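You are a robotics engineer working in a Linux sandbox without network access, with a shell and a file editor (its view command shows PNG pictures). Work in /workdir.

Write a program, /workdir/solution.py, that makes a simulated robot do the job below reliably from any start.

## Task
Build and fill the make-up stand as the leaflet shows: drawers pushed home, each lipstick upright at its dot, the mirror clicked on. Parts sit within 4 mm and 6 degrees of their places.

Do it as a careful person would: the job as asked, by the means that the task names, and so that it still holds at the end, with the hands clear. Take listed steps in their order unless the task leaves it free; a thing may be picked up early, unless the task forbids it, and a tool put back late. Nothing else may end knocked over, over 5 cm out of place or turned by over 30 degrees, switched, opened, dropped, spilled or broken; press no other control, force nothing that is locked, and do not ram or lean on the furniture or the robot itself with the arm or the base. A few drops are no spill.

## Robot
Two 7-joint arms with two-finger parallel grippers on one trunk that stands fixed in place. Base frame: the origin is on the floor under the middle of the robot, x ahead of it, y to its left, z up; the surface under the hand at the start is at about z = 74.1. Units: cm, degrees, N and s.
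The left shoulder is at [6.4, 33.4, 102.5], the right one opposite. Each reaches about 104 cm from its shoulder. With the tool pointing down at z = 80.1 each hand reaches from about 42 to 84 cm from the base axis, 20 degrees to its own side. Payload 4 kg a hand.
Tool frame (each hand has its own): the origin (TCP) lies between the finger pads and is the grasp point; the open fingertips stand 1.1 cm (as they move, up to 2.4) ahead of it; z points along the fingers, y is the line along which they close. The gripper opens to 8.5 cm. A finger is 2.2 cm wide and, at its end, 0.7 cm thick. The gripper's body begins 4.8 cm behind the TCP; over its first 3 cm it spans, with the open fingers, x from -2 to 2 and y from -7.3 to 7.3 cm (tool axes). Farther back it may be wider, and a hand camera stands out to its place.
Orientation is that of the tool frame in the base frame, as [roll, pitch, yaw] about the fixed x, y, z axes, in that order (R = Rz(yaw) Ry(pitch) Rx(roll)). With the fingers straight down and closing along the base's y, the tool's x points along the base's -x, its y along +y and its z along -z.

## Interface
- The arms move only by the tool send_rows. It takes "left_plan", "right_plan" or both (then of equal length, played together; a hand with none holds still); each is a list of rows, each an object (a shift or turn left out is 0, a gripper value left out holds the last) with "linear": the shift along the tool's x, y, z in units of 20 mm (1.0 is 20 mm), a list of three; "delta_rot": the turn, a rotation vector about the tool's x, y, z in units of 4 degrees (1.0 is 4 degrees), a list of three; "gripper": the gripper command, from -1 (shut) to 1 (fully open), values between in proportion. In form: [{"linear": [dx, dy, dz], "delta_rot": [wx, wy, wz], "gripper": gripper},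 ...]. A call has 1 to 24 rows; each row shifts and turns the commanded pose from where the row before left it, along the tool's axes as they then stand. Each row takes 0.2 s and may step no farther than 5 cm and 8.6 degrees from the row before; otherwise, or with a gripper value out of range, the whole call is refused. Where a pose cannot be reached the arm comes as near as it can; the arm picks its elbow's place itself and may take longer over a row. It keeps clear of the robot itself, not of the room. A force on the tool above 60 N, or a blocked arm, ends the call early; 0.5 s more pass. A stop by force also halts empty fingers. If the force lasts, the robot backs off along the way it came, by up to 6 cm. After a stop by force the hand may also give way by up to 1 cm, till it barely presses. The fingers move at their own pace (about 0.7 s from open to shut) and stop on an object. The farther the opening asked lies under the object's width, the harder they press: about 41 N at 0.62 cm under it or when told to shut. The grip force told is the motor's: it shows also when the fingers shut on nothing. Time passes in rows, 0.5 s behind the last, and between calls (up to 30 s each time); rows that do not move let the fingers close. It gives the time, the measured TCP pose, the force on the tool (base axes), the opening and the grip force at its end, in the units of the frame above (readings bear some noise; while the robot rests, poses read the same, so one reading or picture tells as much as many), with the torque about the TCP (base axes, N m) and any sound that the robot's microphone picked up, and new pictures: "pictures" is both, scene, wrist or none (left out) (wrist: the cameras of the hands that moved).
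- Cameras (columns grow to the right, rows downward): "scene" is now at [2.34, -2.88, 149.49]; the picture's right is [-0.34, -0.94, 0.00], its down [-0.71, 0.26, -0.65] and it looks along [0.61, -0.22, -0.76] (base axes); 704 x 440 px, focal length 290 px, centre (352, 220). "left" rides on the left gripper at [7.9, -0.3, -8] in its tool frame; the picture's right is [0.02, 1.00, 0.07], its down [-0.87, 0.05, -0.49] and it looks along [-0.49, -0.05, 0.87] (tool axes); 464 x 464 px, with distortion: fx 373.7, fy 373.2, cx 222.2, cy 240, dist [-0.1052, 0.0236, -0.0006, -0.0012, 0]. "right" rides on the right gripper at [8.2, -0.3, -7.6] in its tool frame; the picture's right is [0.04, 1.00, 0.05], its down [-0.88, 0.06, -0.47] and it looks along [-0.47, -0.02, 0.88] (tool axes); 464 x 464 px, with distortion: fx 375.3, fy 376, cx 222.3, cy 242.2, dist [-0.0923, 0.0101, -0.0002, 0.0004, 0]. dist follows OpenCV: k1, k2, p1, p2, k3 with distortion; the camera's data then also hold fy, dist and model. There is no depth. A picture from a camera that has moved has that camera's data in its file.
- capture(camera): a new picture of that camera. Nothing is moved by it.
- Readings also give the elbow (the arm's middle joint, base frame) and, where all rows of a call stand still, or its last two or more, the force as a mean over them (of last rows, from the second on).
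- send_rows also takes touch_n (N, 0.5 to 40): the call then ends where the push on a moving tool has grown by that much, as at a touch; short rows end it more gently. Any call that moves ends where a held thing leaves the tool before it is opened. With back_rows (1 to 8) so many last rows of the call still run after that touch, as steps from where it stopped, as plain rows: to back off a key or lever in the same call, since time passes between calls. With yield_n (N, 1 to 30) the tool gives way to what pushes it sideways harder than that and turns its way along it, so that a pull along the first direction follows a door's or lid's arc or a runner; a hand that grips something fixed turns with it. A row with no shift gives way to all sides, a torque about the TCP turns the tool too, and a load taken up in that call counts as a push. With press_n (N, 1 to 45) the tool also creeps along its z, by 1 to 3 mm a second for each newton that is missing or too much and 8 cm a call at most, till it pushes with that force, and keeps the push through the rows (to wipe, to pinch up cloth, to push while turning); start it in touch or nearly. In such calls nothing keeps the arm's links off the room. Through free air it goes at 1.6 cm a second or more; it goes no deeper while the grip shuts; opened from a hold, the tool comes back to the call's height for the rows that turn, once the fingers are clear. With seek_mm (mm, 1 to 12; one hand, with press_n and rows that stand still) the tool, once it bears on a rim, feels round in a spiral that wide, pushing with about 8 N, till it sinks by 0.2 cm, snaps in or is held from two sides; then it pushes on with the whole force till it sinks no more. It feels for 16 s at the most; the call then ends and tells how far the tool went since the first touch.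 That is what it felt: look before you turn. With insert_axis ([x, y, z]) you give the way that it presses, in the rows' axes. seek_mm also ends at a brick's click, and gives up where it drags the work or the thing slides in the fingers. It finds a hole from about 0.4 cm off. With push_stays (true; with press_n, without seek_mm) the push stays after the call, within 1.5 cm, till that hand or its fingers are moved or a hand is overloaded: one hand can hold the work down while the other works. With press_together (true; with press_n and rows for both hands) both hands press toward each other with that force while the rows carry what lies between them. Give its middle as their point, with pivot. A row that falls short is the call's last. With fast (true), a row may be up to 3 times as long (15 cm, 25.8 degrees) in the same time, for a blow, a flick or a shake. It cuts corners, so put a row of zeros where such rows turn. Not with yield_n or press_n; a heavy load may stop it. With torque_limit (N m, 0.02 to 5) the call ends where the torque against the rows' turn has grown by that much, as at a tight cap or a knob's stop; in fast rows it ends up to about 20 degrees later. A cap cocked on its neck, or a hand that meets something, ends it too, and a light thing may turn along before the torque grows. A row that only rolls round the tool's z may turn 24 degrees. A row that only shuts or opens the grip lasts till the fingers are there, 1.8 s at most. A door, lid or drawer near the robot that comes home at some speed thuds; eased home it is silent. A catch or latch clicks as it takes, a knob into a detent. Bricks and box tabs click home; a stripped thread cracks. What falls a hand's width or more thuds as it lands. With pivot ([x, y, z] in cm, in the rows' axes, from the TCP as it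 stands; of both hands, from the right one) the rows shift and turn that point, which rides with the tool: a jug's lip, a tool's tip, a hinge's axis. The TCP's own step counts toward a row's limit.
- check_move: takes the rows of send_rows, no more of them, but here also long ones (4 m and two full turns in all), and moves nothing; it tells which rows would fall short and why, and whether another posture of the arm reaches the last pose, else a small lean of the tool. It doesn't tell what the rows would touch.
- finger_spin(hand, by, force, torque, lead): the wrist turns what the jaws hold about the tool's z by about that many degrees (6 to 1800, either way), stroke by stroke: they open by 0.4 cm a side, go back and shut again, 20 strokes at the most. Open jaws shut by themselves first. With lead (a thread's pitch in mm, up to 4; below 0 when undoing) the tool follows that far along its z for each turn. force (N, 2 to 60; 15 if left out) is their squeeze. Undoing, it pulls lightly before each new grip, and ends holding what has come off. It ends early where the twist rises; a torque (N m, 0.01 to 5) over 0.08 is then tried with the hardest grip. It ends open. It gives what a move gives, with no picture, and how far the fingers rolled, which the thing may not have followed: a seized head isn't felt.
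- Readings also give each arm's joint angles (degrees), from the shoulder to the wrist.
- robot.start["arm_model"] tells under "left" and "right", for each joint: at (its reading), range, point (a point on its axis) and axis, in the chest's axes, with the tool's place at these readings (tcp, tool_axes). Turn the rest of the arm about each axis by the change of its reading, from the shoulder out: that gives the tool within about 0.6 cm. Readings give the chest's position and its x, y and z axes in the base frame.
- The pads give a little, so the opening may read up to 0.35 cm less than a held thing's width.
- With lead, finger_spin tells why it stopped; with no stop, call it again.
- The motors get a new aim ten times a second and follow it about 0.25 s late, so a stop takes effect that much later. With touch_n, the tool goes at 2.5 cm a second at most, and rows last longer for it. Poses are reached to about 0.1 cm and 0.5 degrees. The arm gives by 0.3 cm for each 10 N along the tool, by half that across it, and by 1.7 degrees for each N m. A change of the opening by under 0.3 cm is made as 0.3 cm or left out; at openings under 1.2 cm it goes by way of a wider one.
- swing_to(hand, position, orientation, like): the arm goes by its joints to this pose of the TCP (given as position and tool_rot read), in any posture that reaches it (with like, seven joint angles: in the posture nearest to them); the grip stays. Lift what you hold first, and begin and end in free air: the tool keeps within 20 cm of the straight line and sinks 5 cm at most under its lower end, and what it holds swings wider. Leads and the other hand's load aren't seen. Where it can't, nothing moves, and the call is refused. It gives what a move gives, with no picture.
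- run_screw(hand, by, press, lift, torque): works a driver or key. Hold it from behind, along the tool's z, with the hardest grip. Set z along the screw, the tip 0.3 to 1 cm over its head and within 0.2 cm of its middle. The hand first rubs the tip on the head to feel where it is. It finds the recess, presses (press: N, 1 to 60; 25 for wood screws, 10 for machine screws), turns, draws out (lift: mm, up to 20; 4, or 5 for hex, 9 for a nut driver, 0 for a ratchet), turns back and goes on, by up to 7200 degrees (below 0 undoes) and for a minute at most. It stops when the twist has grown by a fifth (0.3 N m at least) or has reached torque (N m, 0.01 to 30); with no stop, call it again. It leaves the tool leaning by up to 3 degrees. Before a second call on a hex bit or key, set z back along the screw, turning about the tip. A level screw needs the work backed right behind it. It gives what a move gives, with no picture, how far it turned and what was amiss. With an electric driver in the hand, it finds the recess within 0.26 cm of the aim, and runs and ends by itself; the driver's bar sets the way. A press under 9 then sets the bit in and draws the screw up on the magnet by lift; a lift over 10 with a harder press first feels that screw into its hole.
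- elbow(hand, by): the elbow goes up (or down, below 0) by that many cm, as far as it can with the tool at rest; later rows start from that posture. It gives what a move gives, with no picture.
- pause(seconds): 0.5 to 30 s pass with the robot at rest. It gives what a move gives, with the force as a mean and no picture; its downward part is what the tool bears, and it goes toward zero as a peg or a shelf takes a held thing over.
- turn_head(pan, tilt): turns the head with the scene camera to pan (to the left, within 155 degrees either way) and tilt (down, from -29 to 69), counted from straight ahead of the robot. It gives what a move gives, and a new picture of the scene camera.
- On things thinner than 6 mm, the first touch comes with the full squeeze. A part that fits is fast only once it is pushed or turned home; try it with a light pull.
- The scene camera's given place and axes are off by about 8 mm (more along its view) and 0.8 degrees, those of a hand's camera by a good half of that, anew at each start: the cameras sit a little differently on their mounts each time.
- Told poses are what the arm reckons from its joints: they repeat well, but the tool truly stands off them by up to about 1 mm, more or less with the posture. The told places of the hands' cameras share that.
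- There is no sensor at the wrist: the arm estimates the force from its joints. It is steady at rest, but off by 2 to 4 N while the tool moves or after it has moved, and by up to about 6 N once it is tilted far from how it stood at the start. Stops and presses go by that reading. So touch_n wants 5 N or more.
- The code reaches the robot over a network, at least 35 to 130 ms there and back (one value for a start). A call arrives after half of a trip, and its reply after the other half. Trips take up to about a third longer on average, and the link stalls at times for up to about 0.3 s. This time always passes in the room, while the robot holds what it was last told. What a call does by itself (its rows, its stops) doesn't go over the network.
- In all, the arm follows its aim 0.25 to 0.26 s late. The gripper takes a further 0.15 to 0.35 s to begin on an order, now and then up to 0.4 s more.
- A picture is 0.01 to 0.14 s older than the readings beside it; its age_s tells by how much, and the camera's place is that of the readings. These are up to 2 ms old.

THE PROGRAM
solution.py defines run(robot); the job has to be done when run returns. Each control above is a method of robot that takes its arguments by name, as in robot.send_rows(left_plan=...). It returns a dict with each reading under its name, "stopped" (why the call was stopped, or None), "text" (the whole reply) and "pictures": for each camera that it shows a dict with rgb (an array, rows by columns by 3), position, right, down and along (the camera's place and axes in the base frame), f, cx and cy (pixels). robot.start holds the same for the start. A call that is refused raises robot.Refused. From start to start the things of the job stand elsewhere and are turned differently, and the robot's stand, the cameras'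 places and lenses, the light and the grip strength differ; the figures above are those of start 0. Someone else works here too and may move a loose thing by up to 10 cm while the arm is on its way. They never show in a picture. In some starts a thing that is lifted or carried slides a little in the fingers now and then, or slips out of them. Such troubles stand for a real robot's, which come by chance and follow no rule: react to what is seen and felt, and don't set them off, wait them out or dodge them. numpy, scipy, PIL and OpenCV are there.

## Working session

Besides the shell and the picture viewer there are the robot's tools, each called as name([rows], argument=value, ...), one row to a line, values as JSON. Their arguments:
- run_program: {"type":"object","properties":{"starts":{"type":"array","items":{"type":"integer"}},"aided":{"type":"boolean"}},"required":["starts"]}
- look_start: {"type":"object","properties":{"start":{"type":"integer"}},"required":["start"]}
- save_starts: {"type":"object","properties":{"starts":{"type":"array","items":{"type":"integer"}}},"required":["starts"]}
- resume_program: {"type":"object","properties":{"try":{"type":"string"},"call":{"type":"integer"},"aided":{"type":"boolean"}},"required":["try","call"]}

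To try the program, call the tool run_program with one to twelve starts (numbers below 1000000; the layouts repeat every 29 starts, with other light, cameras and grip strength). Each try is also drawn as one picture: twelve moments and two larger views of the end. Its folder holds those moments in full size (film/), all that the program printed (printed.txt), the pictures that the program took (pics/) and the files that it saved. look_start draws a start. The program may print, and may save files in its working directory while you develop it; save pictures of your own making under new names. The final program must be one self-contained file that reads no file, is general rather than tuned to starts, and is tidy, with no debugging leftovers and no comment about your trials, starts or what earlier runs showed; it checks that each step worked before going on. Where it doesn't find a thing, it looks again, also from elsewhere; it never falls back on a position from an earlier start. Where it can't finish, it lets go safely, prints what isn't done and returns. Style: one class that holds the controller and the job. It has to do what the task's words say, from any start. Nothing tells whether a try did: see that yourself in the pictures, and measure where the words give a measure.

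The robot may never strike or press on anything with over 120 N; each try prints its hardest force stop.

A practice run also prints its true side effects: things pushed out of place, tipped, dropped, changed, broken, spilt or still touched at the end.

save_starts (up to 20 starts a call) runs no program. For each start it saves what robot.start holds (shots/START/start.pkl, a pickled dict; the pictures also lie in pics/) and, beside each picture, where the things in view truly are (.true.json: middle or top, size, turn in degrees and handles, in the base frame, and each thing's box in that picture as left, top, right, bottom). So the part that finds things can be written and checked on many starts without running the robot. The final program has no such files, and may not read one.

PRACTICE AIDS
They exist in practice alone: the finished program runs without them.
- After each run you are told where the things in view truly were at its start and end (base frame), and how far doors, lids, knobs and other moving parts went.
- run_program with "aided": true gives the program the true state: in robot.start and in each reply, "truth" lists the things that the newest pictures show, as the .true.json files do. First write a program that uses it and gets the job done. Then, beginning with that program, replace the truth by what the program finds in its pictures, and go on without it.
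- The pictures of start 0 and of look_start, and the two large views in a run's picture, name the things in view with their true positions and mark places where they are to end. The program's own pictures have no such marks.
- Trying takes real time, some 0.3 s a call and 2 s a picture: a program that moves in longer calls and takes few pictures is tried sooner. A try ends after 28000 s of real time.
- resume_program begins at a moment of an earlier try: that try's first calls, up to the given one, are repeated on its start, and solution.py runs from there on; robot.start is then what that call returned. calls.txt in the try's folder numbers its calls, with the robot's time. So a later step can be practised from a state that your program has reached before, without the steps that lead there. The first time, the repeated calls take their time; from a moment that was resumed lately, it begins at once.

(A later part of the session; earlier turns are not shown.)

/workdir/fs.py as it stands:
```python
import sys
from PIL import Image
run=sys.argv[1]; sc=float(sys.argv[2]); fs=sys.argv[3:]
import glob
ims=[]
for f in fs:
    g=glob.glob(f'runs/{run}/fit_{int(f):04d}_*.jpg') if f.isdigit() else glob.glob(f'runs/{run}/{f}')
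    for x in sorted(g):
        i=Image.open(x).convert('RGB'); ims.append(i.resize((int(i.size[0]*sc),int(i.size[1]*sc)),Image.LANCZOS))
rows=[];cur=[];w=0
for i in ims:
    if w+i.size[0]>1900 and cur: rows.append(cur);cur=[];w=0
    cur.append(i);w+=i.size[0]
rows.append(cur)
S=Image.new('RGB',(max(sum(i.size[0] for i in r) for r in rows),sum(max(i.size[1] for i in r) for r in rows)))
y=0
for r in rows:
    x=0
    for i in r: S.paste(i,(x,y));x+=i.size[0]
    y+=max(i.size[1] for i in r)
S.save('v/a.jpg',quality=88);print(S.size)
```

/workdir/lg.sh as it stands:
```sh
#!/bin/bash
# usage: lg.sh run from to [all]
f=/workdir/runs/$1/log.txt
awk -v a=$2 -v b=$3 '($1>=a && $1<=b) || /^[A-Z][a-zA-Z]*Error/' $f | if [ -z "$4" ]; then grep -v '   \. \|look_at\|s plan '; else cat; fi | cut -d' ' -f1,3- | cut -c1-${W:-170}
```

```bash
cd /workdir && cat src/j_put.py
```

```text
    # ------------------------------------------------------------ taking and putting

    def approach(self, part, hold):
        """Brings a hand before a part and takes a close look; tells whether the part lies about as the hold supposes."""
        def poise():
            self.set_opening(hand, hold.opening)
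            self.travel(hand, goal @ shift(z=-STAND_OFF), [goal, shift(z=8) @ goal])
            return [self.picture(hand)]

        def from_all_sides():
            from_aside = self.look_round(apply(before, part.shape.centre), 25 + part.shape.radius, 3)
            return poise() + from_aside

        hand, before = hold.hand, part.pose
        goal, upward = self.where(part) @ hold.turned @ hold.grip.frame, abs(self.where(part)[2, :3])
        spread = np.r_[.25, .25, .25, 2, 2, 2] if part.hand else np.r_[.2 - .16 * upward, .3 + 2 * upward]
        views = poise()
        if part.name == 'post' and not part.hand and upward[2] > .9:  # from afar, it doesn't show how it is turned
            self.best_guess(views, part, [before @ turn(Z, wrapped(angle, 90)) for angle in range(0, 90, 9)], spread)
        elif part.shape.radius > 6 and not part.sunk and not excluding([part], self.loose()):  # shifted lengthwise, it looks alike
            guesses = [before] + [before @ pose(axis * way) for axis in np.eye(3)[upward < .1] for way in np.arange(-10.5, 11)]
            self.best_guess(views, part, guesses, spread)
            if apart(before, part.pose)[0] > .8:
                views = from_all_sides()
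                self.best_guess(views, part, guesses, spread)
        elif part.sunk and support(sightings(views, [part], self.things))[1] < 15:  # a brush's head may hide its handle
            views = from_all_sides()
        if self.measure(views, [part], [spread])[0] < SURE - .1 * (self.kinds[part.name].symmetry > 2):
            part.pose = before
            raise RuntimeError(f'the {part.name} is not where it was')
        distance, angle = apart(before, part.pose)
        return distance < .8 and angle < 8

    def grasp(self, part, hold):
        """Closes a hand on the part that it has approached."""
        hand, frame, width = hold.hand, hold.grip.frame, hold.grip.width
        part.pose = part.pose @ hold.turned
        goal = self.where(part) @ frame
        lead = self.steer(hand, goal @ shift(z=-4.2), 2 * Z, (hold.opening - width) / 7)
        if self.move(hand, goal @ lead, touch_n=9) and apart(self.tool(hand), goal)[0] > .5:
            self.move(hand, goal @ shift(z=-STAND_OFF))
            raise RuntimeError(f'the fingers met something on their way to the {part.name}')
        if width > 5:  # a lying panel offers only its edges, so the fingers feel their way down beside them
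            self.set_opening(hand, width + .5)
            self.move(hand, goal @ lead @ shift(z=.6), step=.08, touch_n=5)
        for opening in (width - 1, 0) if width > 5 else (0,):
            self.set_opening(hand, opening)
            if abs(self.opening(hand) + .1 - width) > .35 or self.opening(hand) < .06:
                self.let_go(hand, hold.opening)
                raise RuntimeError(f'the fingers did not close on the {part.name}')
        sliding = difference(frame, inverse(self.where(part)) @ self.tool(hand)) * [1, 0, 1, 0, 1, 0]
        part.pose, part.hand, part.grip = inverse(nudged(frame, sliding)), hand, hold.grip

    def lift(self, part):
        """Lifts a grasped part. So that nothing comes along, it is first righted if it leans in its seat, and in a holder it
        is twisted to and fro. At full stretch the arm may be too weak for it; then it is drawn nearer until it rises."""
        hand, start, foot = part.hand, self.aims[part.hand], pose(self.where(part)[:3, 3])
        if self.awaited(part) and apart(foot, seat_of(part.place))[0] < .7 and self.where(part)[2, 2] > .95:
            start = foot @ aligning(self.where(part)[:3, 2], Z) @ inverse(foot) @ start
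            self.move(hand, start, step=.1, touch_n=15)
        twists = [foot @ shift(z=rise) @ turn(Z, 4 * np.sin(21 * rise)) @ inverse(foot) @ start
                  for rise in np.arange(0, 1.15 * part.sunk + .01, .05)]
        top, nearer = shift(z=part.sunk + 3) @ start, pose(1.5 * unit((shoulder(hand) - start[:3, 3]) * [1, 1, 0]))
        self.play({hand: twists + straight([twists[-1], top], .5)}, touch_n=40)
        part.sunk = 0.
        for _ in range(8):
            if self.tool(hand)[2, 3] < top[2, 3] - .6 and self.room(hand, nearer @ top, self.obstacles()) > .5:
                top = nearer @ top
                self.move(hand, top, step=.5, touch_n=40)
        log_drop(self, part)  #D
        self.check_held(part)

    def fetch(self, plan):
        """Gets a part into the hand that is to put it down."""
        part, hand = plan.part, plan.take.hand
        if not part.hand:
            self.grasp(part, plan.take)
            self.lift(part)
        if part.hand != plan.put.hand:
            self.check_sag(part)
            self.travel(hand, plan.meeting.offered @ inverse(part.pose))
            self.check_held(part)
            self.measure_in_hand(self.both_views(hand, part), part)
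            self.approach(part, plan.meeting)
            self.grasp(part, plan.meeting)
            self.let_go(hand, plan.take.grip.width + 1.2)
            self.check_held(part)
        self.check_sag(part)
        if hand != part.hand:
            self.park(hand)

    def check_sag(self, part):
        if part.name == 'deck':
            self.measure_in_hand([self.picture(part.hand)], part)

    def measure_in_hand(self, views, part, measure=None):
        """Measures a held part, which may have slid down between the pads, and tells whether it was made out.
        If that is in doubt, it may have swung there, or have been moved before the fingers closed."""
        measure = measure or (lambda: self.measure(views, [part], [self.in_hand_spread(part)]))
        before, gripped, pivot = part.pose, inverse(part.grip.frame), pose(part.grip.point * self.scale)
        down = unit(self.tool(part.hand)[2, :3] * [-1, 0, -1])
        slid = [pose(way * down) @ gripped for way in np.arange(0, 4.1, .8)]
        swung = [before @ pivot @ turn(part.grip.closing, angle) @ inverse(pivot)
                 for angle in range(-84, 85, 7) if abs(angle) < 40 or part.name == 'deck']
        moved = [pose(way * np.cross(down, Y)) @ gripped for way in np.arange(-8, 8.1, .8) if abs(way) < part.shape.high[:2].max()]
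        trials = [(SURE, before)]
        for guesses in (slid + swung * (part.name == 'deck'), swung + moved):
            if trials[-1][0] < SURE + .1:
                self.best_guess(views, part, [before] + guesses, self.in_hand_spread(part))
                trials.append((measure()[0], part.pose))
        share, part.pose = max(trials, key=first_of)
        return share > SURE

    def check_held(self, part):
        if self.opening(part.hand) < .06:
            raise RuntimeError(f'the {part.name} has slipped out of the fingers')

    def let_go(self, hand, opening):
        self.set_opening(hand, opening)
        for part in self.held(hand):
            part.pose, part.hand = self.where(part), None
        self.move(hand, self.aims[hand] @ shift(z=-STAND_OFF), step=1.2)

    def steer(self, hand, goal, tip, tolerance=.05):
        """Moves to a pose and takes out the arm's lag until a point on the tool is in place; returns the aim's lead."""
        start, lead = self.aims[hand], pose()
        for _ in range(4):
            if self.move(hand, goal @ lead, step=.7, touch_n=20):
                self.move(hand, start)
                raise RuntimeError(f'the {hand} hand met something')
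            miss = difference(self.tool(hand), goal)
            if norm((apply(goal, tip) - apply(self.tool(hand), tip)) * [1, 1, .5]) < tolerance and norm(miss[3:]) < 7 * tolerance:
                break
            lead = nudged(lead, .7 * miss)
        return lead

    def lower(self, part, end, depth, force=14):
        """Lowers a held part into a seat of that depth; returns how far it stops short."""
        hand, goal = part.hand, end @ inverse(part.pose)
        lead = self.steer(hand, shift(z=depth + .3) @ goal, part.pose[:3, 3])
        self.move(hand, shift(z=-.06) @ goal @ lead, step=.22, touch_n=force)
        return self.where(part)[2, 3] - end[2, 3]

    def in_hand_spread(self, part, doubt=1):
        """How far a part may have slid and turned between the pads."""
        closing = part.grip.closing
        return np.r_[.06 + .35 * doubt * (1 - closing), .6 + 3 * doubt * closing]

    def sight(self, part, doubt):
        """Measures a held part against the stand, and the mirror also against its post; tells whether it was made out."""
        self.check_held(part)
        items, spreads, views = [part], [self.in_hand_spread(part, doubt)], self.both_views(part.hand, part, (99, 99, 3.5))
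        if part.name == 'mirror':
            items, spreads = items + [part.place.host.part], spreads + [[.08, .08, .05, 1, 1, 1.5]]
        return self.measure_in_hand(views, part, lambda: self.measure_at_stand(views, items, spreads, doubt))

    def insert(self, part, put):
        """Lowers a held part into its seat in the stand. One that has swung in the fingers is righted and measured anew first."""
        def poise():
            goal = seat_of(part.place) @ put.turned @ inverse(part.pose)
            self.travel(hand, hover @ goal, [goal, goal @ shift(z=-STAND_OFF)])

        hand, depth = part.hand, self.kinds[part.name].depth * self.scale
        above = depth + HOVER + .09 * part.shape.high[:2].max()
        hover = pose(above * Z + .9 * (part.name == 'back panel') * self.base.pose[:3, 1])
        poise()
        for doubt in (1, 2, 3, 2, 1):
            before = part.pose
            if not self.sight(part, doubt):
                continue
            if apart(before, part.pose)[1] > 3.5:
                gap = self.clearance(part.shape, [self.where(part)], self.obstacles(), 1)
                log('SWUNG', part.name, difference(before, part.pose), gap)  #D
                poise()
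                if gap < .3:
                    raise RuntimeError(f'the {part.name} may have brushed the stand')
                continue
            end = seat_of(part.place) @ put.turned
            caught = self.lower(part, end, depth) > .3
            if caught:
                self.play({hand: [self.aims[hand]] * 2}, press_n=12, seek_mm=4, insert_axis=(-self.aims[hand][2, :3]).tolist())
            self.check_held(part)
            short = self.where(part)[2, 3] - end[2, 3]
            log('short', part.name, short)  #D
            if short < .3 and (depth > TAB * self.scale or not self.sight(part, 1 + caught) or self.seated(part)):
                return
            self.move(hand, shift(z=above - short) @ self.aims[hand], step=.8)
            self.aims[hand] = self.tool(hand)
        raise RuntimeError(f'the {part.name} does not go in')

    def clicked(self):
        return 'snap' in self.heard or 'click' in self.heard

    def click_on(self, mirror):
        """Presses the held mirror straight down on its pin, harder and harder, until it is heard to click."""
        hand, start, pressed = mirror.hand, self.tool(mirror.hand), np.zeros(3)
        while not self.clicked() and self.state[hand + '_wrist_force'][2] < 45 and pressed[2] > -7:
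            step = (start - self.tool(hand))[:3, 3] * [1, 1, 0] - .35 * Z
            self.move(hand, pose(step) @ self.aims[hand], step=.2)
            pressed += step
        log('press', difference(seat_of(mirror.place), self.where(mirror)), self.state[hand + '_wrist_force'], self.heard)  #D
        sunk = start[2, 3] - self.tool(hand)[2, 3]
        self.move(hand, pose((3 * (not self.clicked()) - sunk) * Z - pressed) @ self.aims[hand], step=.4)
        if not self.clicked():
            raise RuntimeError('the mirror does not click')

    def slide_in(self, drawer, put):
        """Rests the rear of a held drawer on the base and leads it into its bay, one corner after the other, and on as far
        as the hand has room."""
        hand, last, rear = drawer.hand, RELEASES[put.place], shift(y=drawer.shape.high[1])

        def tool_at(out, aside=0., yaw=0., rise=0.):
            slant = rear @ turn(Z, yaw) @ turn(X, -.8) @ inverse(rear)
            return seat_of(drawer.place) @ shift(aside, -out * self.scale, rise) @ slant @ inverse(drawer.pose)

        self.travel(hand, tool_at(DRAWN_OUT, rise=.6), [tool_at(last)])
        for doubt, side in ((1, 1), (2, -1), (3, 1), (2, -1)):
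            if not self.sight(drawer, doubt):
                continue
            self.move(hand, tool_at(ON_LEDGE, rise=.5), step=.5, touch_n=7)
            lead = self.steer(hand, tool_at(ON_LEDGE), (drawer.pose @ rear)[:3, 3], .1)
            entry = (AT_MOUTH + .8, -.3, 5), (AT_MOUTH, -.3, 5), (AT_MOUTH, .3, 5), (AT_MOUTH - .5, .3, 0), (AT_MOUTH - 1, 0, 0)
            self.move(hand, *[tool_at(out, side * aside, side * yaw) @ lead for out, aside, yaw in entry], step=.25, touch_n=15)
            with contextlib.suppress(RuntimeError):
                if self.sight(drawer, 3) and self.misplacement(drawer)[1] > (.4 - AT_MOUTH) * self.scale:
                    self.move(hand, tool_at(last) @ lead, step=.5, touch_n=10)
                    log('slid', difference(seat_of(drawer.place), self.where(drawer)))  #D
                    if self.misplacement(drawer)[1] > -RELEASES[-1] - .7:
                        return
            log('CAUGHT', difference(seat_of(drawer.place), self.where(drawer)))  #D
            self.move(hand, tool_at(ON_LEDGE) @ lead, tool_at(DRAWN_OUT, rise=.6), step=.5, touch_n=15)
        raise RuntimeError('the drawer does not go in')

    def plan_push(self, drawer):
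        """The hand and the pose of its shut fingers, in the drawer's frame, with which to push on the knob."""
        points, options = self.obstacles([drawer]), []
        ends = np.array([seat_of(drawer.place), drawer.pose @ shift(y=-1.5), drawer.pose @ shift(0, -1.5, 4)])
        for push in self.pushes:
            free = self.clearance(hand_shape(0.), ends @ push.frame, points, 1.5)
            options += [(2 * self.strain(hand, ends @ push.frame).max() + push.cost + 2.5 / free, hand, push.frame)
                        for hand in SIDES if free > .25]
        cost, hand, frame = min(options, key=first_of, default=(np.inf, None, None))
        if cost == np.inf:
            raise RuntimeError('no hand reaches the knob')
        return hand, frame

    def push_home(self, drawer):
        """Pushes on a drawer's knob with shut fingers until the drawer meets the back panel."""
        def poise(*later):
            self.set_opening(hand, 0)
            self.travel(hand, drawer.pose @ shift(0, -1.5, 4) @ frame, later)

        hand, frame = self.plan_push(drawer)
        poise(seat_of(drawer.place) @ frame)
        self.look_over(drawer, hand)
        poise()
        if not self.move(hand, drawer.pose @ shift(y=-1.2) @ frame, touch_n=9):
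            home = seat_of(drawer.place)
            self.move(hand, home @ shift(y=.12) @ frame, step=.35, touch_n=7)
            drawer.pose = home @ shift(y=min(difference(home, self.tool(hand) @ inverse(frame))[1], 0))
            self.move(hand, drawer.pose @ shift(y=-1.5) @ frame, step=.7)
        self.move(hand, shift(z=6) @ self.aims[hand])
        self.look_over(drawer, hand)
        if not self.seated(drawer):
            raise RuntimeError('the drawer is not home')

    def look_over(self, part, hand):
        """Measures a part that has been let go in the stand."""
        views = self.both_views(hand, part, (99, -5 if part.name == 'drawer' else 99, 99))
        if self.measure_at_stand(views, [part], [IN_STAND])[0] < SURE:
            raise RuntimeError(f'the {part.name} is not in its place')
        log('PLACED', part.name, self.misplacement(part))  #D

    def misplacement(self, part):
        """The step from where a part's middle belongs to where it is."""
        seat, middle = seat_of(part.place), pose(part.shape.centre)
        nearest = min(self.where(part) @ self.kinds[part.name].turns, key=lambda frame: apart(frame, seat)[1])
        return self.spread(part, difference(seat @ middle, nearest @ middle))

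    def seated(self, part):
        step, headroom = self.misplacement(part), .3 * (part.name == 'drawer')
        return norm(np.r_[step[:2], max(step[2] - headroom, 0)]) < .36 and step[2] > -.6 and norm(step[3:]) < 5
```

```bash
cd /workdir && cat src/f_move.py; sed -n 408,424p runs/065_start160/calls.txt | cut -c1-330
```

```text
# ---------------------------------------------------------------- the controller and the job

ATTEMPTS = 9  # at each step
WIDE_OPEN = 8.5
TALLEST = 13.  # of the parts
STAND_OFF = 7.  # from how far back the hand closes in on a part
HOVER = 3.5  # how high above its seat a part is measured; it may hang lower in the fingers than is known
IN_STAND = np.array([.15, .15, .15, 2, 2, 2])  # how far a pose may be off: three shifts and three turns
ARM_ERROR = np.array([.06, .06, .06, .1, .1, .1])
HANDOVER = 22.  # what passing a part from hand to hand costs, against strained joints and tight gaps
DRAWN_OUT, ON_LEDGE, AT_MOUTH = 14.4, 13.2, 12.1  # how far from home a drawer is clear of the base, the deck and the uprights
NUDGE = 6.  # how far a thing is pushed that cannot be gripped where it lies
RELEASES = (3., 5.)  # how far from home a drawer may be let go
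LEDGES = (.5, 1.4, 3., 5.45, 7.3, 8.1, 10.1)  # the heights of the things on which a part may come to lie
FOUND = .43  # edge support times colour match from which a thing counts as seen
SURE = .5  # edge support from which a measurement counts
GAZES = np.array([turn(Z, bearing) @ turn(X, -90 - dip) @ turn(Z, roll)  # ways for a camera to face
                  for bearing in range(0, 360, 20) for dip in (25, 40, 57, 75) for roll in range(0, 360, 30)])


class StandBuilder:
    def __init__(self, robot):
        self.robot, self.state = robot, robot.start
        self.troubles = RuntimeError, LookupError, ValueError, robot.Refused
        self.aims = {hand: self.tool(hand) for hand in SIDES}
        self.mounts = {hand: Record(pose=pose(), told=inverse(self.tool(hand)) @ told_camera(robot.start['pictures'][hand]))
                       for hand in SIDES}
        self.parks = {hand: shift(44, 44 * side, 108) @ FINGERS_DOWN for hand, side in SIDES.items()}
        self.kinds = all_kinds()
        self.scale, self.height = 1., 74.  # of the kit and of the table; both are measured in the survey
        self.things = []  # all that has been found
        self.stand = []  # the parts that sit in their places
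        self.holders = np.zeros((0, 3))  # points on the dark rack, block and plate that the parts come in
        self.places = []
        self.pushes = []  # the poses of the shut fingers on a drawer's knob
        self.table = self.margins = None  # maps of the table top, and of how far each cell lies within its usable part
        self.bounds = np.zeros((1, 3))  # the edges of the area that the robot and the job take up
        self.awkward = []  # hands, each with a pose that it could not get to
        self.lost = []  # things that have to be found again
        self.missed = []  # the names of things that were sought in vain
        self.heard, self.dots_read = '', False
        self.base = self.way = self.plan = None

    # ------------------------------------------------------------ moving

    def tool(self, hand):
        axes = Rotation.from_euler('xyz', self.state[hand + '_tool_rot'], degrees=True).as_matrix()
        return pose(self.state[hand + '_position'], axes)

    def opening(self, hand):
        return self.state[hand + '_opening']

    def joints(self, hand):
        return np.array(self.state[hand + '_joint angles'])

    def held(self, hand):
        return [item for item in self.things if item.hand == hand]

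    def where(self, item):
        return self.tool(item.hand) @ item.pose if item.hand else item.pose

    def play(self, paths, opening=None, **options):
        """Leads hands through lists of poses; tells whether they were stopped as the options ask."""
        count, plans = max(map(len, paths.values())), {}
        grip = {} if opening is None else {'gripper': float(np.clip(2 * opening / WIDE_OPEN - 1, -1, 1))}
        for hand, path in paths.items():
            path = [self.aims[hand]] + path + path[-1:] * (count - len(path))
            plans[hand + '_plan'], self.aims[hand] = rows_through(path, **grip), path[-1]
        for first in range(0, count, 24):
            self.state = self.robot.send_rows(**{key: rows[first:first + 24] for key, rows in plans.items()}, **options)
            self.heard += str(self.state.get('heard', ''))
            if self.state['stopped'] or any(apart(path[:first + 24][-1], self.tool(hand))[0] > 4 for hand, path in paths.items()):
                break
        log_play(self, paths, opening, options)  #D
        for hand in paths:
            distance, angle = apart(self.aims[hand], self.tool(hand))
            if self.state['stopped'] or 'press_n' in options or distance > .6 or angle > 2.5:
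                self.aims[hand] = self.tool(hand)
        if self.state['stopped'] and (not options or 'left the tool' in self.state['stopped']):
            raise RuntimeError(self.state['stopped'].split(';')[0])
        return bool(self.state['stopped'])

    def move(self, hand, *stops, step=2., **options):
        """Short straight moves that end at rest."""
        return self.play({hand: straight([self.aims[hand], *stops], step) + [stops[-1]]}, **options)

    def set_opening(self, hand, opening):
        self.play({hand: [self.aims[hand]] * 2}, opening)

    def obstacles(self, without=()):
        """Points on all that stands on the table; a panel in the rack leans aside for a finger, so it counts as thinner."""
        clouds = [self.holders]
        for item in excluding(self.things, without):
            give = .33 * (item.name in PANELS) * len(excluding([item], self.stand))
            clouds += [] if item.hand else [apply(item.pose, item.shape.skin - item.shape.normals * [give, give, 0])]
        return np.vstack(clouds)

    def hand_points(self, hand):
        """Points on a hand and on what it holds."""
        return np.vstack([apply(self.tool(hand), hand_shape(round(self.opening(hand), 1), True).skin)]
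                         + [apply(self.where(item), item.shape.skin) for item in self.held(hand)])

    def clearance(self, body, frames, points, enough):
        """The least distance of a shape, at any of the poses, from the points and from the table.
        Until all parts are found, they may stand anywhere on it."""
        centres = np.array([apply(frame, body.centre) for frame in frames])
        reach, floor = body.radius + enough, self.height + TALLEST * (not self.stand)
        points = points[((points > centres.min(0) - reach) & (points < centres.max(0) + reach)).all(1)]
        return min(min(gap_to(body, frame, points, enough), apply(frame, body.corners)[..., 2].min() - floor) for frame in frames)

    def room(self, hand, tool, points, enough=3.):
        """The clearance of a hand as it is now, with what it holds, at a tool pose."""
        load = [(hand_shape(round(self.opening(hand), 1)), tool)] + [(item.shape, tool @ item.pose) for item in self.held(hand)]
        return min(self.clearance(body, [frame], points, enough) for body, frame in load)

    def arm_gap(self, hand, tools):
        """How near an arm and its load come to the other arm and its load, or to crossing it, at any of the tool poses."""
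        def balls(side, poses):
            loads = [np.c_[apply(tool @ item.pose, spread_out(item.shape.corners.reshape(-1, 3), 10)), np.ones(10)]
                     for item in self.held(side) for tool in poses]
            return np.vstack([arm_balls(side, poses)] + loads)

        other = self.tool(OTHER[hand])
        return min(ball_gap(balls(hand, tools), balls(OTHER[hand], [other])), *SIDES[hand] * (wrists(tools) - wrists(other))[:, 1])

    def overreach(self, tools):
        """How far each tool pose takes hand or wrist out to where there may be a wall or, low down, somebody's things."""
        points = np.array([np.asarray(tools)[:, :3, 3], wrists(tools)])
        beyond = (points[..., :2] @ self.bounds[:, :2].T + self.bounds[:, 2]).max(2)
        return (beyond - np.interp(points[..., 2] - self.height, (22, 30), (3, 10))).max(0, initial=0)

    def strain(self, hand, tools, spare=2.):
        """A cost for each tool pose: for joints near their limits, a spinning wrist, overreach and a wrist that comes near
        the other shoulder; infinite out of reach."""
        margin = ease(hand, tools)
        spin = abs(posture(hand, tools)[:, 6] - self.joints(hand)[6])
        costs = .02 * np.maximum(28 - margin, 0) ** 2 + .02 * spin + .25 * self.overreach(tools) ** 2
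        costs += 3 * np.maximum(23 - norm(wrists(tools) - shoulder(OTHER[hand]), axis=1), 0)
        costs += sum(40 * np.exp(-norm((tools - tool) * [2, 2, 2, .1], axis=(1, 2)) ** 2) for side, tool in self.awkward if side == hand)
        return np.where((margin > spare) & (wrists(tools)[:, 0] > 18), costs, np.inf)

    def plan_travel(self, hand, goal, shunning, feasible=lambda path: True):
        """The lowest feasible way to a pose that keeps clear of everything on the table and, if shunning, of the other arm."""
        start, points, best = self.aims[hand], self.obstacles(), (48 if goal is self.parks[hand] else 30, None)
        if shunning:
            points = np.vstack([points, self.hand_points(OTHER[hand])])
        rooms = np.array([self.room(hand, end, points) for end in (start, goal)])
        climbs = (0, .5, 1) if self.held(hand) else (1, .5, 0)  # the share of the height that is gained at once
        for back, rise, lean, climb in itertools.product((0, 9), (0, 3, 6, 10, 15, 21, 28), (0, 25), climbs):
            first, last = (drawn_in(hand, end @ shift(z=-back)) if back else end for end in (start, goal))
            level = min(max(first[2, 3], last[2, 3]) + rise, self.height + 38)
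            stops = [shift(z=share * max(level - end[2, 3], 0)) @ end for end, share in ((first, climb), (last, 1))]
            stops = [drawn_in(hand, pose(stop[:3, 3], (turn(Y, -lean) @ stop)[:3, :3])) for stop in stops]
            path = route(hand, self.joints(hand), [start, first, stops[0]], [stops[1], last, goal]) + [goal]
            fault = drawbacks = max(-ease(hand, path).min(), 0) + max(self.overreach(path).max() - self.overreach([start, goal]).max(), 0)
            if shunning:
                fault = drawbacks = drawbacks + max(min(self.arm_gap(hand, [start, goal]), 0) - self.arm_gap(hand, path), 0)
            for tool in straight([start] + path, 2.3):
                if fault < best[0]:
                    ways = norm(tool[:3, 3] - [start[:3, 3], goal[:3, 3]], axis=1)
                    wanted, sag = min(2.5, *(rooms - .4 + .1 * ways)), min(1.5, *.15 * ways) * len(self.held(hand))
                    fault = max(fault, drawbacks + 20 * (wanted - self.room(hand, shift(z=-sag) @ tool, points)))
            if fault < best[0] and feasible(path):
                best = fault, path
            if best[0] <= 2 + back:
                break
        log('travel fault', hand, best[0], *(['ease', ease(hand, best[1]).min(), posture(hand, best[1])[ease(hand, best[1]).argmin()].round(), ease(hand, best[1]).argmin(), len(best[1]), 'over', self.overreach(best[1]).max()] if best[1] else []), start, goal) if best[0] > 2 else None  #D
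        if not best[1] or rooms[1] < .1:
            raise RuntimeError(f'there is no free way for the {hand} arm')
        return best[1]

    def cross(self, hand, goal, later, yielding):
        """Takes a hand to a pose stretch by stretch, with the elbow kept up, as the plan supposes."""
        def feasible(poses):
            rows = rows_through([self.aims[hand]] + poses[::-1 - len(poses) // 24][::-1])
            return 'fall short' not in self.robot.check_move(**{hand + '_plan': rows})['text']

        shunning, flipped = yielding or self.held(OTHER[hand]), self.joints(hand)[5] < 0
        path = self.plan_travel(hand, goal, shunning)
        if not shunning and self.arm_gap(hand, path + list(later)) < 5:
            self.park(OTHER[hand])
        if not feasible(path):
            log('TANGLED', hand, self.joints(hand), goal)  #D
            if not shunning:
                self.park(OTHER[hand])
            path = self.plan_travel(hand, goal, shunning, feasible)
        for stretch in np.array_split(np.array(path), 1 + len(path) // 12):
            laboured = self.held(hand) and norm((stretch[:, :3, 3] - shoulder(hand))[:, :2], axis=1).max() > 80
            self.move(hand, *stretch, step=1. if laboured else 4.7)
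            distance, angle = apart(self.tool(hand), stretch[-1])
            if not flipped and abs(posture(hand, stretch)[-1] - self.joints(hand))[3:].max() > 30:
                log('ELBOW', hand, self.joints(hand).round(), posture(hand, stretch)[-1].round())  #D
                self.state = self.robot.elbow(hand=hand, by=20)
            if distance > .8 or angle > 2.5 or self.joints(hand)[5] < 0 and not flipped:
                log('ASTRAY', hand, distance, angle, self.joints(hand).round(), goal)  #D
                raise RuntimeError(f'the {hand} arm did not follow its way')
        if distance > .25:
            self.aims[hand] = self.tool(hand)

    def travel(self, hand, goal, later=(), yielding=False):
        """Moves through free air; unless this arm is yielding, the other makes way for it and for the poses that come later."""
        if self.joints(hand)[5] < 0:  # a flipped wrist is bent back high above the table
            log('UNFLIP', hand, self.joints(hand).round())  #D
            self.cross(hand, tool_in_posture(hand, np.r_[0, 10, 0, 110, self.joints(hand)[4:] * [1, 0, 1] - 30 * Y]), (), yielding)
            self.play({hand: swept(hand, self.joints(hand), np.r_[self.joints(hand)[:5], 35, self.joints(hand)[6]])})
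        self.awkward.append((hand, goal))  # until the hand is there
        self.cross(hand, goal, later, yielding)
        self.awkward.pop()

    def park(self, hand):
        """Takes an arm out of the way, and unwinds its shoulder if that has turned round."""
        if apart(self.tool(hand), self.parks[hand])[0] > 2:
            self.travel(hand, self.parks[hand], yielding=True)
        if abs(self.joints(hand)[0]) > 100:
            log('UNWIND', hand, self.joints(hand))  #D
            with contextlib.suppress(self.robot.Refused):
                self.state = self.robot.swing_to(hand=hand, position=self.state[hand + '_position'],
                                                 orientation=self.state[hand + '_tool_rot'],
                                                 like=posture(hand, [self.tool(hand)])[0].tolist())
                self.aims[hand] = self.tool(hand)
            log('UNWOUND', hand, self.joints(hand), self.tool(hand), self.state['text'][:300])  #D

    def park_both(self):
        hands = sorted(SIDES, key=lambda side: len(self.held(side)))
        with contextlib.suppress(RuntimeError):  # the other arm may have to go first
            self.park(hands[0])
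        for hand in hands[::-1]:
            self.park(hand)
408 351.3 s capture
409 353.7 s send_rows
410 353.9 s check_move
411 356.2 s send_rows
412 358.0 s send_rows
413 358.1 s capture
414 360.1 s send_rows
415 362.6 s send_rows
416 368.5 s send_rows
417 370.0 s send_rows
418 372.0 s send_rows
419 372.2 s check_move
420 375.3 s send_rows
421 377.3 s send_rows
422 377.6 s check_move
423 380.7 s send_rows
424 383.5 s send_rows
```

```bash
cd /workdir && sed -n 108,130p runs/065_start160/calls.txt | cut -c1-330; ./lg.sh 065_start160 100 125 all | cut -c1-250 | head -40; ls runs/065_start160 | head -50; ls runs/065_start160/pics | head -80 | tr '\n' ' '
```

```text
108 213.4 s send_rows
109 215.4 s send_rows
110 215.5 s capture
111 217.5 s send_rows
112 220.0 s send_rows
113 221.6 s send_rows
114 227.0 s send_rows
115 232.4 s send_rows
116 237.8 s send_rows
117 242.4 s send_rows
118 242.5 s capture
119 242.9 s check_move
120 243.0 s check_move
121 243.2 s check_move
122 243.3 s check_move
123 243.5 s check_move
124 243.7 s check_move
125 243.8 s check_move
126 244.0 s check_move
127 244.2 s check_move
128 244.3 s check_move
129 244.5 s check_move
130 244.7 s check_move
100    . r 7 [79.22 -41.64 78.96] err [0.09 0.17 0.56] 0.25 F [-1.4 -3.3 -1.1] open 0.36 {'touch_n': 6} stopped in row 7 (right hand): touch; the commanded pose now lies 
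101    . r 2 [79.21 -41.64 78.96] err [-0.01 0 0] 0.00 F [-1.7 -3.1 -1.4] open 2.81  
102    . r 7 [78.08 -41.13 85.86] err [-0.04 0 0.01] 0.00 F [-0.7 -2 -1.6] open 2.81  
102 POINT 2
102 DRAG right 0 24 24
103    . r 2 [78.08 -41.13 85.83] err [-0.04 0 -0.02] 0.00 F [-0.9 -1.9 -1.7] open 3.08  
105    . l 12 [67.55 13.63 107.3] err [-0.01 0.07 0.22] 0.16 F [0.7 -0.4 -0.5] open 8.53  
106    . l 10 [43.9 43.99 108.35] err [-0.1 -0.01 0.35] 0.32 F [-0.8 -0.7 0.1] open 8.53  
108    . r 9 [65.92 -23.07 86] err [-0.03 0.02 0.06] 0.16 F [-0.7 -1.2 -0.1] open 3.08  
109    . r 7 [54.53 -15.94 85.19] err [-0.02 -0.04 0.01] 0.14 F [-1 -2.2 -1.6] open 3.08  
110 measure upright 0.73 [0.09 0.02 0 0.13 -0.17 -0.01]
111    . r 6 [54.58 -16.04 82.38] err [-0.01 -0.07 0.01] 0.17 F [-0.8 -2.7 1.1] open 3.08 {'touch_n': 20} 
112    . r 4 [54.48 -16.04 78.19] err [-0.09 0 0.02] 0.15 F [0.3 -2.1 -0.5] open 3.08 {'touch_n': 9} 
113    . r 2 [54.48 -16.04 78.2] err [-0.09 0 0.03] 0.15 F [-0.1 -1.8 0.2] open 0.72  
117    . r 92 [72.45 -12.3 78.18] err [-0.07 0.05 0.02] 0.30 F [0.8 0 2.1] open 0.76 {'touch_n': 20} 
118 look_at left 20.97
119 TANGLED left [-6 11.5 13.1 86.9 -2.6 82.1 18.9] [47.63 -8.03 92.05 -156.6 22.1 -157.7]
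calls.txt
film
film.png
fit_0049_upright.jpg
fit_0061_upright.jpg
fit_0070_upright.jpg
fit_0074_upright.jpg
fit_0082_drawer.jpg
fit_0096_drawer.jpg
fit_0110_upright.jpg
fit_0374_upright.jpg
fit_0381_upright.jpg
fit_0399_upright.jpg
fit_0404_upright.jpg
fit_0408_upright.jpg
fit_0413_upright.jpg
fit_0462_base.jpg
fit_0470_back.jpg
fit_0475_upright.jpg
fit_0508_refound.jpg
fit_0627_base.jpg
fit_0635_back.jpg
fit_0753_base.jpg
fit_0865_base.jpg
fit_0979_base.jpg
fit_1093_base.jpg
fit_1204_base.jpg
fit_1326_base.jpg
fits
fits.pkl
log.txt
pics
printed.txt
solution.py
state_102.pkl
state_1058.pkl
state_1166.pkl
state_1289.pkl
state_1405.pkl
state_376.pkl
state_408.pkl
state_418.pkl
state_44.pkl
state_593.pkl
state_718.pkl
state_74.pkl
state_827.pkl
state_944.pkl
tape.pkl
world.pkl
000_left.json 000_left.png 000_right.json 000_right.png 000_scene.json 000_scene.png 004_left.json 004_left.png 005_right.json 005_right.png 007_left.json 007_left.png 008_right.json 008_right.png 011_left.json 011_left.png 012_right.json 012_right.png 014_left.json 014_left.png 015_right.json 015_right.png 017_left.json 017_left.png 018_right.json 018_right.png 021_left.json 021_left.png 022_right.json 022_right.png 024_left.json 024_left.png 025_right.json 025_right.png 031_left.json 031_left.png 037_left.json 037_left.png 038_left.json 038_left.png 047_right.json 047_right.png 052_right.json 052_right.png 053_right.json 053_right.png 059_left.json 059_left.png 071_left.json 071_left.png 074_right.json 074_right.png 081_left.json 081_left.png 084_right.json 084_right.png 088_left.json 088_left.png 089_right.json 089_right.png 099_right.json 099_right.png 1000_right.json 1000_right.png 1007_left.json 1007_left.png 1008_right.json 1008_right.png 1010_left.json 1010_left.png 1011_right.json 1011_right.png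 1013_left.json 1013_left.png 1014_right.json 1014_right.png 1016_left.json 1016_left.png 1017_right.json 1017_right.png 
```

```bash
cd /workdir && ./lg.sh 065_start160 408 432 all | cut -c1-250 | head -50; python fs.py 065_start160 1 381 413
```

```text
408 measure upright 0.80 [-0.09 0.02 0.05 0.4 0.8 0.36] base 0.86 [0.02 0.02 0 0.02 -0.01 -0.01] [-0.02 -0.04 -0.02 0.1 -0.05 0]
408 PLACED upright [0.01 -0.05 -0.06 -0.23 -0.27 0.62]
408 POINT 3
408 plan upright left [0 0 5.2] -20 6.83 1.30 left [0 0 5.2] -20 1.16 3.10 meet None cost 7.99
408 CHOSEN upright left [0 0 5.2] -20 6.83 1.30 left [0 0 5.2] -20 1.16 3.10 meet None cost 7.99
409    . l 2 [50.49 -14.86 87.3] err [0 0.01 -0.01] 0.10 F [-0.7 -3.2 -1] open 1.32  
411    . l 8 [70.05 5.04 87.17] err [0.04 -0.04 -0.03] 0.29 F [-1.5 -1.4 -0.2] open 1.32  
412    . l 6 [76.96 19.44 86.79] err [0.06 -0.11 -0.02] 0.10 F [-0.8 -0.6 0.2] open 1.32  
413 measure upright 0.89 [-0.03 0.11 0.01 0.03 -0.11 2.33]
414    . l 5 [77.28 18.68 84.2] err [0.04 -0.07 0.01] 0.30 F [0.3 1 1] open 1.32 {'touch_n': 20} 
415    . l 4 [78.13 17.4 80.34] err [0.07 -0.15 0.09] 0.30 F [0 -0.1 3.6] open 1.40 {'touch_n': 9} 
416    . l 2 [78.09 17.41 80.3] err [0.03 -0.14 0.05] 0.38 F [-1.3 -0.5 1.2] open 1.48  
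417    . l 2 [78.09 17.48 80.25] err [0.03 -0.07 0] 0.24 F [0 0.7 -0.9] open 1.56  
418    . l 7 [76.75 19.51 86.83] err [0.05 -0.04 0.01] 0.21 F [-0.9 -1.7 -0.3] open 1.32  
418 MISHAP the fingers did not close on the upright work>advance>carry_out>fetch>grasp
418 POINT mishap
420    . l 9 [66.04 30.27 109.08] err [0.14 -0.16 -0.01] 0.15 F [-0.8 -1.8 -3] open 1.28  
421    . l 7 [44.08 43.91 108.06] err [0.08 -0.09 0.06] 0.14 F [-1.1 -0.5 -1.8] open 1.28  
423    . r 12 [35.93 -46.34 104.46] err [0.05 -0.08 -0.13] 0.45 F [0.7 -2 1] open 8.48  
424    . r 11 [38.82 -54.42 103.72] err [0.21 -0.1 -0.24] 0.58 F [-0.1 -0.8 -0.8] open 8.48  
425    . r 10 [44.18 -62.17 107.74] err [0.18 -0.13 -0.26] 0.54 F [-0.8 -1 -1.2] open 8.48  
426    . l 12 [66.11 8.02 111.85] err [0.11 0.02 0.1] 0.26 F [-0.9 -4 0.5] open 8.53   heard: thud, thud, thud, thud
426    . r 7 [65.99 -51.91 111.71] err [-0.01 0.09 -0.04] 0.30 F [-1.1 -2.5 0.6] open 8.48   heard: thud, thud, thud, thud
429    . l 5 [66.08 28.06 111.85] err [0.08 0.06 0.1] 0.20 F [0.1 -1.8 0.9] open 8.53  
429    . r 5 [65.96 -33.98 111.63] err [-0.04 0.02 -0.12] 0.11 F [0 -3 1.9] open 8.48  
432    . l 4 [66.15 43.89 111.8] err [0.15 -0.11 0.05] 0.30 F [0.4 -1.7 -0.1] open 8.53  
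432    . r 6 [65.91 -12.03 111.51] err [-0.09 -0.03 -0.24] 0.32 F [-1 -3.4 -0.3] open 8.48  
(1856, 928)
```

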